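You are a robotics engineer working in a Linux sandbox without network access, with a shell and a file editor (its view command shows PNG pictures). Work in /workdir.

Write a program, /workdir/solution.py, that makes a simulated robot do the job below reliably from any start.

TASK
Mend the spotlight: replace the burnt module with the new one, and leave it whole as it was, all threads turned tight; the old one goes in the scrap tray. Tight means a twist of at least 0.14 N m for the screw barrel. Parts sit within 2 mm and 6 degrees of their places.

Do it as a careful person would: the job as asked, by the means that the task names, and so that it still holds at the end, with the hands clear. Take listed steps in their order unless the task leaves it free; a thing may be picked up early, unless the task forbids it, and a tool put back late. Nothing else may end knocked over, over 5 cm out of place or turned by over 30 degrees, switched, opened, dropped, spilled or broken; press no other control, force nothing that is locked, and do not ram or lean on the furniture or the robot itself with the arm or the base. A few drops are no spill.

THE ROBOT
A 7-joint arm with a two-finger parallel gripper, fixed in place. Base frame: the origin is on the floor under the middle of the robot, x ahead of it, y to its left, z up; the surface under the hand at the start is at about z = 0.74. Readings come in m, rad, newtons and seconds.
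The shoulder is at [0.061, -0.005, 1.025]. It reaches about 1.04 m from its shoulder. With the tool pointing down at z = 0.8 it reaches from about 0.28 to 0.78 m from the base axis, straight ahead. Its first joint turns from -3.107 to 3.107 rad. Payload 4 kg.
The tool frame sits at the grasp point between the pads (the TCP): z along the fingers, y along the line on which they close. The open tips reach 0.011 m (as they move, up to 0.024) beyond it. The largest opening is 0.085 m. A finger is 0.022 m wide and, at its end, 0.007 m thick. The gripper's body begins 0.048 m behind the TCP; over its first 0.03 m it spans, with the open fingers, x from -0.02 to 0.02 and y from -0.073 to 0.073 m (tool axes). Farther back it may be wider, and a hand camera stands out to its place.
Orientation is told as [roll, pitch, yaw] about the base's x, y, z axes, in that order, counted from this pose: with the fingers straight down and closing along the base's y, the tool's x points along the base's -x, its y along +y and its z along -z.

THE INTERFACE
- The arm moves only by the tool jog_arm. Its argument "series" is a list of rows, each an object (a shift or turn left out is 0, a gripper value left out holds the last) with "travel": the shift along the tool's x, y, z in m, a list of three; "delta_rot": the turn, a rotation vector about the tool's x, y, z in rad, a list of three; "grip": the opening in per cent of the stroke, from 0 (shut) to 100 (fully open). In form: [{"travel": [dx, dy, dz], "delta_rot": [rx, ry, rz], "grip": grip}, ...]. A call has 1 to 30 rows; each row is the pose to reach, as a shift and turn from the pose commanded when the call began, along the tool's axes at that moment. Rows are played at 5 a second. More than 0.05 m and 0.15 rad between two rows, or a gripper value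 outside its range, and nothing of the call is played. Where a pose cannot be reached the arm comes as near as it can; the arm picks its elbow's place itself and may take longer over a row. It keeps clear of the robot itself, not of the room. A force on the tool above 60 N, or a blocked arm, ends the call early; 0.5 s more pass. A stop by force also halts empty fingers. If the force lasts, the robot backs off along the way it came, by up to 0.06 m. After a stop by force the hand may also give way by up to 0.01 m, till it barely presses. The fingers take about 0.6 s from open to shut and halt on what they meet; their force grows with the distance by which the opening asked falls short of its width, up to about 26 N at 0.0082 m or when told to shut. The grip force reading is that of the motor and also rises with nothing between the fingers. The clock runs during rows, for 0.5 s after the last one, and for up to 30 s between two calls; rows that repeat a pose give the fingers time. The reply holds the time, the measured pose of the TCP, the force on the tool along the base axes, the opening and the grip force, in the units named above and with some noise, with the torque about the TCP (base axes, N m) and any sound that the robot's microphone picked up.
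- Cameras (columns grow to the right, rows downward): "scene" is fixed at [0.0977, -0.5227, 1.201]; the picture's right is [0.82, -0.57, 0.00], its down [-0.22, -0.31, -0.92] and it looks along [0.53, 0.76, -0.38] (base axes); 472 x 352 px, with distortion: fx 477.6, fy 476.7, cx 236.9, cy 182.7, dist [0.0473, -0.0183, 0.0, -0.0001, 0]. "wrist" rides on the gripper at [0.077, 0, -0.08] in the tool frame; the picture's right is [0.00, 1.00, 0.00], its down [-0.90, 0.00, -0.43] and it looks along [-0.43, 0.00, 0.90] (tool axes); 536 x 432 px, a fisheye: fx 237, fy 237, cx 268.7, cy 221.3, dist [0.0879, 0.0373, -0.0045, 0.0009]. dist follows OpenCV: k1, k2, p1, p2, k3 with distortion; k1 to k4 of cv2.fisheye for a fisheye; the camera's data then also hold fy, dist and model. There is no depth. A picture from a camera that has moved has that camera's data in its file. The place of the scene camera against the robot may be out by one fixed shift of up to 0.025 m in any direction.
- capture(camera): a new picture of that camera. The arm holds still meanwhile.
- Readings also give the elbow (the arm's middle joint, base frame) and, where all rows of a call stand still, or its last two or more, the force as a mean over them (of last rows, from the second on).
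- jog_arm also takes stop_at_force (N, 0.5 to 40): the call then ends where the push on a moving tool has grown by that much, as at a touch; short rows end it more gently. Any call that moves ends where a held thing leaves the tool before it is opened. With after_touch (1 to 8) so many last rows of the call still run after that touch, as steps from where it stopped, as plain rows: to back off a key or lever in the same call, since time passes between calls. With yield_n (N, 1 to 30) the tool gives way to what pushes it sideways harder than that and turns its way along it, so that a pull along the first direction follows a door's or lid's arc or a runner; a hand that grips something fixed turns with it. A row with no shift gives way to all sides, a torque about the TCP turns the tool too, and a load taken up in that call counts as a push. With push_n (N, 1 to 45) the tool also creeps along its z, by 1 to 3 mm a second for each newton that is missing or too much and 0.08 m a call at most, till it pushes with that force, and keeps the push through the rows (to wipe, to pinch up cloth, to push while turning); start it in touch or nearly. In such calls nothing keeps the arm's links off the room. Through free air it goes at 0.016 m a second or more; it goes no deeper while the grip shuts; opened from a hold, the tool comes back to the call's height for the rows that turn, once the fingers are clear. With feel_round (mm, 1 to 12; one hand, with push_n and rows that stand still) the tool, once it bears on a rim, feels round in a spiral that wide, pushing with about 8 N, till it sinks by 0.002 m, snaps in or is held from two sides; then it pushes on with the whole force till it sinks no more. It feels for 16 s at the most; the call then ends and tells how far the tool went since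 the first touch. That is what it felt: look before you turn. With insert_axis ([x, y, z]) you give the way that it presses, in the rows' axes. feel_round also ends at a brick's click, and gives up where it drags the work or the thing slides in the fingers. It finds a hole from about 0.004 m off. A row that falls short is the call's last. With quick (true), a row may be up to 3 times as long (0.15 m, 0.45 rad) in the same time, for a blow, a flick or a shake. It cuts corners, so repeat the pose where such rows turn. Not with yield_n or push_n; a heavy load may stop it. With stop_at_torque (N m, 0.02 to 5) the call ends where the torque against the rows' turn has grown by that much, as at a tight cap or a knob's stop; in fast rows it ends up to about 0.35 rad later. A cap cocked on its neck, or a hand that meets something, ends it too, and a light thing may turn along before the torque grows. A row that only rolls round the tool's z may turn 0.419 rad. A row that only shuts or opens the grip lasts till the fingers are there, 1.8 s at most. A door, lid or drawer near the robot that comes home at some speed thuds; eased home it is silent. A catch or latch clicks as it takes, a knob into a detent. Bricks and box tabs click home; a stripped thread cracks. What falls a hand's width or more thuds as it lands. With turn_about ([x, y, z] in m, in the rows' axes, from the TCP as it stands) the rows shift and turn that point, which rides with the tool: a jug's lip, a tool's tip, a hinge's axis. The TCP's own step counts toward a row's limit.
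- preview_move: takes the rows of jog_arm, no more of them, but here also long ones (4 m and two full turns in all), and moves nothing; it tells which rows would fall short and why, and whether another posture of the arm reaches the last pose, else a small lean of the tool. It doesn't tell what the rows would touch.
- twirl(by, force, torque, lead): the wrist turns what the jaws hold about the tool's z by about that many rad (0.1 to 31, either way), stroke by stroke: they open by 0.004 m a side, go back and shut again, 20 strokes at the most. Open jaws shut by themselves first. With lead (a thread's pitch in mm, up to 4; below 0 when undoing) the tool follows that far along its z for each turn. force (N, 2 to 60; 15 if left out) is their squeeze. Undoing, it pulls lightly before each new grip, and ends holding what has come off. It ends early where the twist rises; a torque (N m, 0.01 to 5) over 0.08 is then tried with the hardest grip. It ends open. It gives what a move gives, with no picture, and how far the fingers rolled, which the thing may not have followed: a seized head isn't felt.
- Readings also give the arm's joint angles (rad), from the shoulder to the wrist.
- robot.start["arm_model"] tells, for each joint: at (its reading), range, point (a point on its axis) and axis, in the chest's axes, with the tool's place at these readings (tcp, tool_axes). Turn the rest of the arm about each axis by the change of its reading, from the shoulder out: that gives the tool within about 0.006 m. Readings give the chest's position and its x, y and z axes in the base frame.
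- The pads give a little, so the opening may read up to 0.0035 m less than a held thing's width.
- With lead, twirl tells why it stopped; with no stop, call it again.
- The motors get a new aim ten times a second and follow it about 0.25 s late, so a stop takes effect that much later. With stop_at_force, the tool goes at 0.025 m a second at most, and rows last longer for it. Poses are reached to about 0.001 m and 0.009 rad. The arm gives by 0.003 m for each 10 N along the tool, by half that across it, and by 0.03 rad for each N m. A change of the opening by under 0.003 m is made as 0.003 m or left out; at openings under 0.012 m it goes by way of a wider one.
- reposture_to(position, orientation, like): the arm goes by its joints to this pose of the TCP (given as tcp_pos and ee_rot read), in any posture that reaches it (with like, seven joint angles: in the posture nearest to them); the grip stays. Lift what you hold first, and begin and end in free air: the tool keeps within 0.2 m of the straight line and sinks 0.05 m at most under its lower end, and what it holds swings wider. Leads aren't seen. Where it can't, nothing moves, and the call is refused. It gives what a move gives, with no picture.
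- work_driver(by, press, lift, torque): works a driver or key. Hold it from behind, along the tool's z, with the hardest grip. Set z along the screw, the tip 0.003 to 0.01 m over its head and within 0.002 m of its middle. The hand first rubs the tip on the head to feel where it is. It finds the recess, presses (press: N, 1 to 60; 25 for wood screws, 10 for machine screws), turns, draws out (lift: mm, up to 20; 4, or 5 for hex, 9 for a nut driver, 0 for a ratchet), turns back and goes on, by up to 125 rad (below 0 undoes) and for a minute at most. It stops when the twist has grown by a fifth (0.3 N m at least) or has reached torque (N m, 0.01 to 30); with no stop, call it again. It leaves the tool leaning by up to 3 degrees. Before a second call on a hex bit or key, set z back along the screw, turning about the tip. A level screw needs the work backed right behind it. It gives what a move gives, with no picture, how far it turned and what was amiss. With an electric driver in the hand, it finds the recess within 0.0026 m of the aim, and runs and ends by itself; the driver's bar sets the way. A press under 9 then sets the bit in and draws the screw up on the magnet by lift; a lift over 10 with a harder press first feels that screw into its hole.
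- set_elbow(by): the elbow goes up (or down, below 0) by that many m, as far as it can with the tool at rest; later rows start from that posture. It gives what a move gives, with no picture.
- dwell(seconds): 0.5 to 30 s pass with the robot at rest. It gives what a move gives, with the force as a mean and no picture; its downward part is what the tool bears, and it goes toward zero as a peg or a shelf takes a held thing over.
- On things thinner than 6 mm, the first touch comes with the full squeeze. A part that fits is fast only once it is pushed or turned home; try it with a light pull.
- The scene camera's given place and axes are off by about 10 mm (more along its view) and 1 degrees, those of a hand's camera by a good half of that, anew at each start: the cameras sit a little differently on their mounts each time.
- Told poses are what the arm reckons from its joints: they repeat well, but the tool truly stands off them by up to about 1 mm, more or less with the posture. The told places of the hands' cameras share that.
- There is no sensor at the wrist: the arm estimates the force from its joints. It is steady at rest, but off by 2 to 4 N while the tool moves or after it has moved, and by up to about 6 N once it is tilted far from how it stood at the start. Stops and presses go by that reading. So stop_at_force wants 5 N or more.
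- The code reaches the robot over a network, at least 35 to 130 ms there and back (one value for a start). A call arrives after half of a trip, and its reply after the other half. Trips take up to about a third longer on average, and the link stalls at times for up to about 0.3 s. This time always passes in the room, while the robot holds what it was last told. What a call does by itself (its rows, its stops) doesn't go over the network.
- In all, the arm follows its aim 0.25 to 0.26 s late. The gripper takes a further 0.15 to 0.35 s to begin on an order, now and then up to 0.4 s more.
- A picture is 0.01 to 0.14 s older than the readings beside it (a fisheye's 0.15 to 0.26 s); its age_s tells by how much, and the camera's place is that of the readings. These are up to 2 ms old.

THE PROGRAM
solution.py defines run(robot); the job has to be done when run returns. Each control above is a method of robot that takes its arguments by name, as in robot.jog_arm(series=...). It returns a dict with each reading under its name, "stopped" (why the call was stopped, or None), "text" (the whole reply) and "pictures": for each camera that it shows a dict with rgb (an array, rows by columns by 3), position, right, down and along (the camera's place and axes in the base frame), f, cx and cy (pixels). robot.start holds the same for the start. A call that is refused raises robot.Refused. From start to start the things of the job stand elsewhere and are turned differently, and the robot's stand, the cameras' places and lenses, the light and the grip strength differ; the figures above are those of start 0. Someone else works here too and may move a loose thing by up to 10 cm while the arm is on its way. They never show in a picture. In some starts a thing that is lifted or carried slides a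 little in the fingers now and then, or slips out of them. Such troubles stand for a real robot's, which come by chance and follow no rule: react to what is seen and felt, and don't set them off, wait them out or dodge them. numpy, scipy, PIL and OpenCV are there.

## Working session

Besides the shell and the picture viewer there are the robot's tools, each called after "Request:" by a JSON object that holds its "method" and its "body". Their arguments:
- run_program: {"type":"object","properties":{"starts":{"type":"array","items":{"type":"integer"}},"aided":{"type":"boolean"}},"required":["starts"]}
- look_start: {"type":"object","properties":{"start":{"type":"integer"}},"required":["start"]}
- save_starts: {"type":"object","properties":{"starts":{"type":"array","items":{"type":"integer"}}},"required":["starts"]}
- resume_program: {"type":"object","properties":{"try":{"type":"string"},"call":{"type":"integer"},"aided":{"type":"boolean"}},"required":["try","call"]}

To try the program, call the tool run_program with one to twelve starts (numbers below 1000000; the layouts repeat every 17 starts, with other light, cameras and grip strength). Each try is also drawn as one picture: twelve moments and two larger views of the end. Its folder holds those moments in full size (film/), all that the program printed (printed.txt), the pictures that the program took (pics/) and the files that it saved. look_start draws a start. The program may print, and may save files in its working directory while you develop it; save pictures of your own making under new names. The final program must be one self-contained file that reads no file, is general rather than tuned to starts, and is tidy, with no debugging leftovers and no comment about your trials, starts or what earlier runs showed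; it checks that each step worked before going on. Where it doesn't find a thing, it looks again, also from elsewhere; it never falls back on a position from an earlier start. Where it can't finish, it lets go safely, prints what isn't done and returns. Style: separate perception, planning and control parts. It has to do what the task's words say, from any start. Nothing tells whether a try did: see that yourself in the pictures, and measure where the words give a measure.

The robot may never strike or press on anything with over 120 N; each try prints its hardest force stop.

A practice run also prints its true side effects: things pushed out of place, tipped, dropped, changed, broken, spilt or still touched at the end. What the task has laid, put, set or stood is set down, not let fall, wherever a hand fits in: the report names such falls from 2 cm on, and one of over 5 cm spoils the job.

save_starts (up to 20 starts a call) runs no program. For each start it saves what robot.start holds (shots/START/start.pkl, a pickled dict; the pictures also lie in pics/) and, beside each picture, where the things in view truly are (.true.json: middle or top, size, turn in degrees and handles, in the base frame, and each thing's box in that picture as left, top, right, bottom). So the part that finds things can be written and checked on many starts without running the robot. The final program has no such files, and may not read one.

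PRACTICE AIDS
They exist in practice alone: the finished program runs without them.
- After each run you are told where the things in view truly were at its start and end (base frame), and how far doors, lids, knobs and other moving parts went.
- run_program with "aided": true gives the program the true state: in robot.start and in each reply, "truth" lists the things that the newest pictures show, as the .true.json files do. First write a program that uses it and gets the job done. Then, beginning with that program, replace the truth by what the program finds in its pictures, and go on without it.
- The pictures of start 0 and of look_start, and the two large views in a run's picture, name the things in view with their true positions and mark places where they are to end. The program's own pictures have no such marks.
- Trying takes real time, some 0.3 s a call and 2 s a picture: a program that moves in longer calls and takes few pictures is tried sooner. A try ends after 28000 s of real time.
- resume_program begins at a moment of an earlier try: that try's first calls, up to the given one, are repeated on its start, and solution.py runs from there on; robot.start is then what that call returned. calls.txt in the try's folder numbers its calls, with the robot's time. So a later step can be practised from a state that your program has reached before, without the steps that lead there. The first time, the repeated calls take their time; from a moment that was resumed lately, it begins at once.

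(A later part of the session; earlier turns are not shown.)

```bash
cd /workdir && cat src/d_control.py
```

```text
# =================================================================================================
# Control
# =================================================================================================

TOUCH = 6.0             # the force that ends a careful move
STROKE = 3.0            # one turn of the wrist on the barrel
TIGHT = 0.22            # the twist that has to be felt at the end, well over the 0.14 N m asked for
ATTEMPTS = 5


class Mishap(Exception):
    """A step went wrong in a way that may be put right."""


class Failure(Exception):
    """The job can't go on."""


class Arm:
    """Moves to poses in the base frame, and keeps the latest readings."""

    def __init__(self, robot):
        self.robot = robot
        self.sounds = []
        self._note(robot.start)
        self.aim = self.pose

    def _note(self, reply):
        self.reply = reply
        self.pose = Pose(reply["tcp_pos"], Rotation.from_euler("xyz", reply["ee_rot"]).as_matrix() @ FINGERS_DOWN)
        self.opening = reply["gripper_width"]
        if reply.get("heard"):
            self.sounds.append(str(reply["heard"]))

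    def heard(self, sound):
        return any(sound in entry for entry in self.sounds)

    def _play(self, poses, opening=None, **stops):
        """Run through poses, five a second; tell whether the last one was reached."""
        rows = []
        for pose in poses:
            shift, rotation = self.aim.step_to(pose)
            rows.append({"travel": shift.round(7).tolist(), "delta_rot": rotation.round(7).tolist()})
            if opening is not None:
                rows[-1]["grip"] = float(np.clip(100 * opening / FULLY_OPEN, 0, 100))
        self._note(self.robot.jog_arm(series=rows, **stops))
        arrived = not self.reply["stopped"] and "out of reach" not in self.reply["text"]
        self.aim = poses[-1] if arrived else self.pose
        return arrived

    def _follow(self, goal, shares, **options):
        start = self.aim
        shift, rotation = start.step_to(goal)
        poses = [start.nudged(shift * share, rotation * share) for share in shares]
        return all(self._play(poses[i:i + 28], **options) for i in range(0, len(poses), 28))

    def unfold(self, goal):
        """Take up an elbow-up posture with the fingers down."""
        bearing = np.arctan2(goal.p[1], goal.p[0] - SHOULDER[0])
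        posture = [bearing, 0.4, 0.0, 1.3, 0.0, 1.45, np.pi - bearing + goal.yaw]
        self._note(self.robot.reposture_to(position=goal.p.tolist(), orientation=[0.0, 0.0, float(goal.yaw)],
                                           like=[float(angle) for angle in posture]))
        self.aim = self.pose

    def glide(self, goal, opening=None):
        """Move through free air, easing in and out."""
        goal = pulled_in(goal)
        shift, rotation = self.aim.step_to(goal)
        count = 2 + int(max(np.linalg.norm(shift) / 0.028, np.linalg.norm(rotation) / 0.09))
        shares = (1 - np.cos(np.pi * np.arange(1, count + 1) / count)) / 2
        if not self._follow(goal, [*shares, 1.0], opening=opening):
            raise Mishap("the arm was stopped on its way")
        shift, rotation = self.aim.step_to(self.pose)
        if np.linalg.norm(shift) < 0.004:
            self.aim = self.aim.nudged(shift / 4, rotation / 4)

    def creep(self, goal, speed, force=None, turn_speed=0.1):
        """Move slowly, until the push grows by the force if one is given; tell whether it got there."""
        shift, rotation = self.aim.step_to(goal)
        count = 1 + int(5 * max(np.linalg.norm(shift) / speed, np.linalg.norm(rotation) / turn_speed))
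        stops = {"stop_at_force": force} if force else {}
        return self._follow(pulled_in(goal), np.arange(1, count + 1) / count, **stops)

    def roll(self, angle, speed, advance=0.0, **stops):
        """Turn about the tool's own z; tell whether the whole angle was turned."""
        count = 1 + int(5 * abs(angle) / speed)
        return self._play([self.aim.nudged((0.0, 0.0, advance * share), (0.0, 0.0, angle * share))
                           for share in np.arange(1, count + 1) / count], **stops)

    def grip(self, opening):
        self._play([self.aim], opening)

    def wait(self, seconds=0.5):
        self._note(self.robot.dwell(seconds=seconds))

    def twist(self):
        """The torque about the vertical, as a mean at rest."""
        readings = []
        for _ in range(3):
            self.wait()
            readings.append(self.reply["torque"][2])
        return np.mean(readings)


class Mender:
    """The skills that the job is made of. Each checks its result and raises if it is wrong."""

    def __init__(self, robot):
        self.arm, self.eye, self.world = Arm(robot), Eye(robot), World()
        self.held = None        # the part in the hand
        self.hold = None        # its pose in the tool frame
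        self.slides = 0         # how often it has been seen to slide

    # ----- looking

    def look(self):
        """A view of the room from where the hand is; what it holds is measured too."""
        picture = self.eye.picture(self.arm.pose)
        if not self.held:
            return self.eye.view(picture, self.arm.opening)
        if self.arm.opening < self.held.width - 0.006:
            raise Mishap(f"the {self.held.name} has left the fingers")
        match, slid = self.eye.find_in_hand(picture, self.held, self.hold)
        if match.support < 0.5:
            raise Mishap(f"the {self.held.name} can't be made out in the fingers")
        if slid:
            self.slides += np.linalg.norm(match.pose.p - self.hold.p) > 0.0005
            self.hold = match.pose
        return self.eye.view(picture, self.arm.opening, [self.hold.apply(self.held.box)])

    def look_twice(self, place, z):
        """Two views from high up, a little apart, which tell real things from printed ones."""
        views = []
        for side in (0.035, -0.035):
            self.travel(pointing_down(place, z).shifted(y=side))
            views.append(self.look())
        return views

    def calibrate(self):
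        self.arm.unfold(pointing_down(LOOKOUTS[0], LOOKOUT_Z))
        self.arm.grip(FULLY_OPEN)
        for place in LOOKOUTS:
            if self.eye.calibrate([view.picture for view in self.look_twice(place, LOOKOUT_Z)]):
                return
        raise Failure("the fingers can't be made out in the wrist camera")

    def survey(self):
        """Find the spotlight, the new module and the tray."""
        world = self.world
        self.calibrate()
        wanted = {BARREL: BARREL.level, NEW_MODULE: STAND_LEVEL, TRAY: TRAY.level}
        for place in LOOKOUTS:
            views = self.look_twice(place, LOOKOUT_Z)
            world.overviews += views
            for thing, level in list(wanted.items()):
                match = search_level(thing, views, world.bench + level, place, 0.45)
                if match.support > 0.75:
                    world.places[thing] = match.pose
                    del wanted[thing]
            if not wanted:
                break
        else:
            raise Failure("there is no " + " and no ".join(thing.name for thing in wanted) + " in sight")
        world.lamp = world.places[BARREL].shifted(z=BODY.level - BARREL.level)
        views = self.look_twice(world.lamp.p[:2] - (0.16, 0.0), world.bench + 0.22)
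        self.eye.calibrate([view.picture for view in views])
        world.overviews = views + world.overviews

    def sightings(self, thing):
        """Guesses of where a thing is: where it was last, then wherever it shows from high up."""
        world = self.world
        last = world.places.get(thing) or world.seat(thing)
        yield last
        near = pulled_in(pointing_down(last.p, LOOKOUT_Z)).p
        for place, z in [(near, world.bench + 0.2)] + [(place, LOOKOUT_Z) for place in LOOKOUTS]:
            views = self.look_twice(place, z)
            levels = {round(level, 2) for level in (last.z, world.bench + thing.height, world.bench + thing.level)}
            match = max((search_level(thing, views, level, place, 0.45) for level in levels),
                        key=lambda match: match.support)
            if match.support > 0.75:
                yield match.pose

    def sight(self, thing, guess):
        """Look straight down on a thing near a guessed pose: its pose or None, and the view."""
        for _ in range(3):
            self.travel(viewpoint(guess.p, max(self.clear_height(), guess.z + 0.04)))
            view = self.look()
            match = search_level(thing, [view], guess.z, guess.p, 0.02, ON_LEVEL)
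            if match.support < 0.7:
                break
            if apart(match.pose.p, guess.p) < 0.012:
                return match.pose, view
            guess = match.pose
        return None, view

    def locate(self, part):
        """Measure a part from above and from where it is about to be gripped."""
        for guess in self.sightings(part):
            pose, above = self.sight(part, guess)
            tool = pose and plan_grip(self.world, part, pose)
            if not tool:
                continue
            self.travel(tool.at_height(pose.z + 0.036), part.width + JAW_PLAY)
            match = fit(part, [above, self.look()], pose, UPRIGHT, reaches=(6.0, 4.0, 2.5, 1.5, 1.5))
            if match.support > RECOGNISED:
                self.world.places[part] = match.pose
                return match.pose
        raise Failure(f"the {part.name} is nowhere in sight and in reach")

    def locate_tray(self):
        for guess in self.sightings(TRAY):
            pose, _ = self.sight(TRAY, guess)
            if pose:
                self.world.places[TRAY] = pose
                return pose
        raise Failure("the scrap tray is nowhere in sight")

    def locate_seat(self, part):
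        """Where a part belongs, measured on what it has to go onto."""
        world = self.world
        guide = world.stack[-1] if part.is_round else BODY
        pose, _ = self.sight(guide, world.seat(guide))
        if not pose:
            raise Mishap(f"the {guide.name} doesn't show where it belongs")
        if guide is BODY:
            world.lamp = pose
        middle = (pose.p + world.lamp.p) / 2 if part is BARREL else pose.p
        return upright(middle, world.bench + part.level + (part is BARREL) * THREAD_LENGTH, world.lamp.yaw)

    def body_came_along(self, view, rise):
        """Whether the spotlight's body has been lifted out of its nest by about that much."""
        stayed, lifted = (fit(BODY, [view], self.world.lamp.shifted(z=z), (0.0005, 0.0005, 0.001, 0, 0, 0.03))
                          for z in (0.0, rise))
        return lifted.support > stayed.support + 0.15

    # ----- carrying

    def clear_height(self):
        """The TCP height at which the fingers and their load pass over everything."""
        lowest = self.hold.apply(self.held.box)[:, 2].max() + self.held.height / 5 if self.held else 0.0
        return self.world.skyline + 0.014 + max(lowest, tip_reach(0.0))

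    def travel(self, goal, opening=None):
        """Go up, across over everything, and down to a tool pose."""
        arm = self.arm
        if arm.aim.z < max(self.clear_height(), goal.z) - 0.004:
            arm.glide(arm.aim.at_height(max(self.clear_height(), goal.z)))
        over = goal.at_height(max(self.clear_height(), goal.z))
        arm.glide(over, opening)
        if goal.z < over.z - 1e-6:
            arm.glide(goal)

    def take_hold(self, part):
        """Find a part and shut the fingers on it."""
        arm, world = self.arm, self.world
        pose = self.locate(part)
        if part in world.stack and world.on_lamp(pose) and len(world.bench_readings) < 5:
            world.bench_readings.append(pose.z - part.level)
            world.lamp = upright(pose.p, world.bench + BODY.level, world.lamp.yaw if part.is_round else pose.yaw)
        tool = plan_grip(world, part, pose)
        if not tool:
            raise Failure(f"the {part.name} is out of reach")
        arm.glide(tool.at_height(pose.z + 0.03))
        if not arm.creep(tool, 0.025, force=8.0):
            raise Mishap(f"the fingers met something on their way to the {part.name}")
        return pose

    def shut_on(self, part, pose):
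        """Shut the fingers on a part that stands between them, and measure how it is held."""
        self.arm.grip(0.0)
        if abs(self.arm.opening - part.width) > 0.004:
            raise Mishap(f"the fingers didn't shut on the {part.name}")
        picture = self.eye.picture(self.arm.pose)
        seen = picture.tool.inverse() @ pose
        pitch = np.arctan2(-seen.R[0, 2], -seen.R[2, 2])
        match, _ = self.eye.find_in_hand(picture, part, Pose(seen.p * (1, 0, 1), FINGERS_DOWN @ turn(y=pitch)))
        if match.support < 0.5:
            raise Mishap(f"the {part.name} can't be made out in the fingers")
        self.held, self.hold = part, match.pose

    def pick(self, part):
        """Take a part from wherever it is, undoing what holds it, and lift it clear."""
        arm, world = self.arm, self.world
        pose = self.take_hold(part)
        fastened = world.on_lamp(pose) and part in (BARREL, CLAMP)
        if fastened and part is BARREL:
            pose = self.unscrew(pose)
        self.shut_on(part, pose)
        if fastened and part is CLAMP:
            self.unsnap()
        start = arm.aim
        arm.creep(start.shifted(z=0.012), 0.015)
        if fastened and self.body_came_along(self.look(), 0.012):
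            arm.creep(start, 0.01, force=10.0)
            self.let_go()
            raise Mishap(f"the {part.name} is still fast on the body")
        if part in world.stack:
            world.stack.remove(part)
        del world.places[part]
        for _ in range(3):
            arm.glide(arm.aim.at_height(max(arm.aim.z, self.clear_height())))
            self.look()
            if arm.aim.z > self.clear_height() - 0.004:
                break

    def line_up(self, goal, height):
        """Bring the held part to rest at a height over a pose, however it sits in the fingers."""
        self.travel((goal @ self.hold.inverse()).shifted(z=height + self.held.height / 5))
        for _ in range(4):
            slides = self.slides
            view = self.look()
            if self.slides == slides:
                return view
            self.arm.glide((goal @ self.hold.inverse()).shifted(z=height + self.held.height / 5))
        raise Mishap(f"the {self.held.name} keeps sliding in the fingers")

    def lower(self, goal, beyond=0.006):
        """Lower the held part until it bears; tell how far over the goal it then is."""
        tool = goal @ self.hold.inverse()
        if self.arm.aim.z < tool.z + 0.02 or self.arm.creep(tool.shifted(z=0.008), 0.025, force=8.0):
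            self.arm.creep(tool.shifted(z=-beyond), 0.0075, force=TOUCH)
        self.look()
        return (self.arm.pose @ self.hold).z - goal.z

    def let_go(self):
        """Open the fingers and draw them off the part; tell where it was left."""
        part, pose = self.held, self.arm.pose @ self.hold
        self.held = None
        self.world.places[part] = pose
        self.arm.grip(part.width + JAW_PLAY)
        self.arm.glide(self.arm.aim.at_height(pose.z + 0.036))
        return pose

    def confirm(self, part, pose, tolerance):
        """Check in a picture that a part stands upright near a pose; give the view."""
        view = self.look()
        match = search_level(part, [view], pose.z, pose.p, 0.008, ON_LEVEL)
        if match.support < RECOGNISED or np.linalg.norm(match.pose.p - pose.p) > tolerance:
            raise Mishap(f"the {part.name} doesn't sit where it was put")
        self.world.places[part] = match.pose
        return view

    # ----- putting down

    def park(self):
        """Stand the held part on a bare spot of the bench."""
        part, world = self.held, self.world
        refused = []
        for spot in parking_spots(world):
            if len(refused) > 8 or any(apart(spot, other) < 0.05 for other in refused):
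                continue
            goal = plan_setting(world, part, self.hold, upright(spot, world.bench + part.height, WORK_YAW), ANY_SPIN)
            self.travel(viewpoint(spot, self.clear_height()))
            if goal and self.look().is_bare(spot, 0.05):
                break
            refused.append(spot)
        else:
            raise Failure(f"there is no bare spot for the {part.name}")
        self.line_up(goal, 0.012)
        if self.lower(goal) > 0.003 and self.lower(goal) > 0.003:
            raise Mishap(f"something is under the {part.name}")
        self.confirm(part, self.let_go(), 0.005)

    def scrap(self):
        """Lay the held old module in the tray."""
        for _ in range(ATTEMPTS):
            tray = self.locate_tray()
            goal = plan_scrapping(self.world, self.hold)
            if not goal:
                raise Failure("the scrap tray is out of reach")
            match = fit(TRAY, [self.line_up(goal, 0.045)], tray, ON_LEVEL)
            if match.support > RECOGNISED and apart(match.pose.p, tray.p) < 0.004:
                break
        else:
            raise Failure("the scrap tray doesn't stay where it was seen")
        if self.lower(goal) > 0.012 and self.lower(goal) > 0.012:
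            raise Mishap("something is in the way in the scrap tray")
        self.let_go()
        self.check_scrapped()

    def check_scrapped(self):
        tray = self.locate_tray()
        match = search_level(OLD_MODULE, [self.look()], self.world.bench + TRAY_FLOOR + OLD_MODULE.height, tray.p, 0.06)
        inside = np.abs(tray.inverse().apply(match.pose.p)[:2]) < (TRAY.length / 2, TRAY.width / 2)
        if match.support < RECOGNISED or not inside.all():
            raise Mishap("the burnt module doesn't show in the scrap tray")

    def install(self):
        """Put the held part in its place on the spotlight, and fasten it if it is the kind."""
        part, world = self.held, self.world
        seat = self.locate_seat(part)
        seat = plan_setting(world, part, self.hold, seat, ANY_SPIN if part.is_round else (0.0, np.pi))
        if not seat:
            raise Mishap(f"the {part.name} is held in a way that doesn't reach its place")
        self.arm.sounds.clear()
        for offset in seat_offsets():
            self.line_up(seat.nudged(offset), part.entry + 0.007)
            if self.lower(seat.nudged(offset), 0.004) < (0.003 if part is CLAMP else 0.002):
                break
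        else:
            raise Mishap(f"the {part.name} doesn't go into its place")
        if part is CLAMP:
            self.snap_home(seat)
        if part is BARREL:
            self.tighten()
        self.let_go()
        self.confirm(part, seat.at_height(world.bench + part.level), 0.002)
        world.stack.append(part)

    # ----- the fastenings

    def unscrew(self, pose):
        """Turn the barrel up off its thread, stroke by stroke; tell where it then stands."""
        arm = self.arm
        free = pose.at_height(self.world.bench + BARREL.level + THREAD_LENGTH)
        angle = 2 * np.pi * (free.z - pose.z) / THREAD_PITCH
        for _ in range(int(np.ceil((angle + 1.5) / STROKE))):
            arm.roll(STROKE, 1.9)
            arm.grip(0.0)
            if abs(arm.opening - BARREL.width) > 0.004:
                raise Mishap("the fingers didn't shut on the screw barrel")
            if not arm.roll(-STROKE, 1.2):
                raise Mishap("the screw barrel doesn't turn")
            arm.grip(BARREL.width + JAW_PLAY)
        return free

    def unsnap(self):
        """Wiggle the held clamp until it pops off its pins; a straight pull would lift the lamp."""
        start = self.arm.aim
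        self.arm.sounds.clear()
        for angle in (0.05, -0.05, 0.08, -0.08):
            self.arm.creep(start.nudged(rotation=(0.0, 0.0, angle)), 0.01)
            if self.arm.heard("pop"):
                break
        self.arm.creep(start, 0.01)

    def snap_home(self, seat):
        """Press the held clamp down until it snaps onto its pins."""
        arm = self.arm
        resting = arm.aim.at_height(arm.pose.z)
        for depth in (0.013, 0.018, 0.023):
            if arm.heard("snap"):
                break
            arm.creep(resting.shifted(z=-depth), 0.01)
        snapped = arm.heard("snap")
        arm.sounds.clear()
        arm.creep(resting.at_height(arm.pose.z), 0.02)
        self.look()
        if arm.heard("pop") or not snapped and (arm.pose @ self.hold).z > seat.z + 0.0005:
            raise Mishap("the module clamp didn't snap home")

    def tighten(self):
        """Screw the held barrel down until it stalls with a twist that is felt to be enough."""
        arm = self.arm
        top = arm.pose @ self.hold
        start = pointing_down(self.world.lamp.p, top.z - BARREL.grip + tip_reach(BARREL.width) - 0.002)
        squeeze = 0.005
        self.held = None
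        self.world.places[BARREL] = top
        arm.grip(BARREL.width + JAW_PLAY)
        arm.glide(start)
        for _ in range(14):
            arm.grip(BARREL.width - squeeze)
            stalled = not arm.roll(STROKE, 0.7, 0.0012, stop_at_torque=0.25)
            if stalled:
                arm.roll(0.1, 0.15)
                loaded = arm.twist()
            arm.grip(BARREL.width + JAW_PLAY)
            tight = stalled and abs(loaded - arm.twist()) >= TIGHT
            arm.roll(-((start.yaw - arm.aim.yaw + 1.0) % (2 * np.pi) - 1.0), 1.9)
            if tight:
                self.held, self.hold = BARREL, arm.pose.inverse() @ self.world.seat(BARREL)
                return
            arm.glide(start)
            squeeze += 0.0015 * stalled
        raise Failure("the screw barrel doesn't come tight")

    # ----- whole steps

    def recover(self):
        """After a mishap: draw back, and set down whatever is still in the hand."""
        arm = self.arm
        arm.wait(1.0)
        if self.held and arm.opening < self.held.width - 0.006:
            self.world.places[self.held] = upright(arm.pose.p, self.world.bench + self.held.height, WORK_YAW)
            self.held = None
        if not self.held:
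            arm.grip(max(arm.opening + JAW_PLAY / 2, 0.04))
        arm.glide(arm.aim.at_height(max(arm.aim.z, self.clear_height())))
        if self.held:
            self.park()

    def move(self, part, put):
        """Pick a part up and put it somewhere, starting over after a mishap."""
        for attempt in range(ATTEMPTS):
            try:
                if attempt:
                    self.recover()
                self.pick(part)
                put()
                return
            except Mishap as mishap:
                print(f"Trying again: {mishap}.")
        raise Failure(f"the {part.name} couldn't be moved in {ATTEMPTS} attempts")

    def withdraw(self):
        """Take the hand up and away from the work."""
        self.arm.glide(self.arm.aim.at_height(max(self.arm.aim.z, self.clear_height() + 0.03)))
        self.arm.glide(pointing_down(LOOKOUTS[0], LOOKOUT_Z - 0.08))

    def give_up(self):
        """Leave things safe: nothing in the hand, and the hand clear."""
        for step in (self.recover, self.withdraw):
            try:
                step()
            except (Mishap, Failure, self.arm.robot.Refused) as trouble:
                print(f"While letting go: {trouble}.")


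def run(robot):
    mender = Mender(robot)
    steps = [("find the spotlight, the new module and the scrap tray", mender.survey, ())]
    steps += [(f"take off the {part.name}", mender.move, (part, mender.park))
              for part in (BARREL, LENS, CUP, CLAMP)]
    steps += [("put the burnt module in the scrap tray", mender.move, (OLD_MODULE, mender.scrap))]
    steps += [(f"fit the {part.name}", mender.move, (part, mender.install))
              for part in (NEW_MODULE, CLAMP, CUP, LENS, BARREL)]
    steps += [("take the hand away", mender.withdraw, ())]
    for index, (_, step, arguments) in enumerate(steps):
        try:
            step(*arguments)
        except (Mishap, Failure, robot.Refused) as trouble:
            print(f"Stopping: {trouble}.")
            mender.give_up()
            print("Not done: " + "; ".join(name for name, _, _ in steps[index:]) + ".")
            return
    print("The spotlight is mended and tight, and the burnt module is in the scrap tray.")
```

Request:
{"method": "run_program", "body": {"starts": [0,1,2,3], "aided": true}}

```text
start 0: the program ran to its end; ended at 496 s after 339 calls; force stops 0; side effects: none; picture: runs/017_start0/film.png
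truly, at the start (base frame, m): module middle [0.602, 0.33, 0.759], turned -90.0 degrees; frosted lens middle [0.642, 0.13, 0.852], turned -90.0 degrees; screw barrel middle [0.642, 0.13, 0.829], turned -90.0 degrees; scrap tray top [0.549, -0.117, 0.744], turned -114.0 degrees; spotlight body middle [0.642, 0.13, 0.784], turned -90.0 degrees
truly, at the end (base frame, m): frosted lens middle [0.642, 0.13, 0.852], turned -90.0 degrees; screw barrel middle [0.642, 0.13, 0.829], turned 35.0 degrees; burnt module middle [0.548, -0.115, 0.745], turned -90.0 degrees; scrap tray top [0.549, -0.117, 0.744], turned -114.0 degrees; spotlight body middle [0.642, 0.13, 0.784], turned -91.0 degrees; leaflet middle [0.851, 0.18, 0.873], turned -94.0 degrees; scrap tray middle [0.549, -0.117, 0.755], turned -114.0 degrees
The spotlight is mended and tight, and the burnt module is in the scrap tray.

start 1: the program ran to its end; ended at 502 s after 370 calls; force stops 0; side effects: none; picture: runs/017_start1/film.png
truly, at the start (base frame, m): module middle [0.702, 0.23, 0.759], turned -90.0 degrees; frosted lens middle [0.742, 0.03, 0.852], turned -90.0 degrees; screw barrel middle [0.742, 0.03, 0.829], turned -90.0 degrees; scrap tray top [0.641, -0.239, 0.744], turned -128.0 degrees
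truly, at the end (base frame, m): frosted lens middle [0.742, 0.031, 0.852], turned -92.0 degrees; screw barrel middle [0.742, 0.03, 0.829], turned 33.0 degrees; burnt module middle [0.641, -0.236, 0.745], turned -90.0 degrees; scrap tray top [0.642, -0.239, 0.744], turned -128.0 degrees; spotlight body middle [0.742, 0.03, 0.784], turned -91.0 degrees
The spotlight is mended and tight, and the burnt module is in the scrap tray.

start 2: the program ran to its end; ended at 431 s after 323 calls; force stops 0; side effects: none; picture: runs/017_start2/film.png
truly, at the start (base frame, m): module middle [0.552, 0.28, 0.759], turned -90.0 degrees; frosted lens middle [0.592, 0.08, 0.852], turned -90.0 degrees; screw barrel middle [0.592, 0.08, 0.829], turned -90.0 degrees; scrap tray top [0.573, -0.159, 0.744], turned -129.0 degrees; spotlight body middle [0.592, 0.08, 0.784], turned -90.0 degrees; leaflet middle [0.785, 0.174, 0.873], turned -77.0 degrees; scrap tray middle [0.573, -0.159, 0.755], turned -129.0 degrees
truly, at the end (base frame, m): module middle [0.592, 0.08, 0.814], turned -91.0 degrees; reflector cup middle [0.593, 0.08, 0.834], turned -85.0 degrees; frosted lens middle [0.593, 0.08, 0.852], turned -90.0 degrees; module clamp middle [0.592, 0.08, 0.821], turned -91.0 degrees; screw barrel middle [0.448, 0.055, 0.773], turned 34.0 degrees; burnt module middle [0.573, -0.158, 0.745], turned -90.0 degrees; scrap tray top [0.574, -0.159, 0.744], turned -129.0 degrees; spotlight body middle [0.592, 0.08, 0.784], turned -91.0 degrees; leaflet middle [0.785, 0.174, 0.873], turned -77.0 degrees; scrap tray middle [0.574, -0.159, 0.755], turned -129.0 degrees
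Stopping: the screw barrel is nowhere in sight and in reach.
Not done: fit the screw barrel; take the hand away.

start 3: the program ran to its end; ended at 495 s after 349 calls; force stops 0; side effects: none; picture: runs/017_start3/film.png
truly, at the start (base frame, m): module middle [0.652, 0.28, 0.759], turned -90.0 degrees; frosted lens middle [0.692, 0.08, 0.852], turned -90.0 degrees; screw barrel middle [0.692, 0.08, 0.829], turned -90.0 degrees; scrap tray top [0.63, -0.175, 0.744], turned -61.0 degrees
truly, at the end (base frame, m): frosted lens middle [0.692, 0.08, 0.852], turned -88.0 degrees; screw barrel middle [0.692, 0.08, 0.829], turned 34.0 degrees; burnt module middle [0.632, -0.175, 0.745], turned -90.0 degrees; scrap tray top [0.63, -0.175, 0.744], turned -61.0 degrees; spotlight body middle [0.692, 0.08, 0.784], turned -91.0 degrees; leaflet middle [0.917, 0.136, 0.873], turned -81.0 degrees
The spotlight is mended and tight, and the burnt module is in the scrap tray.
```

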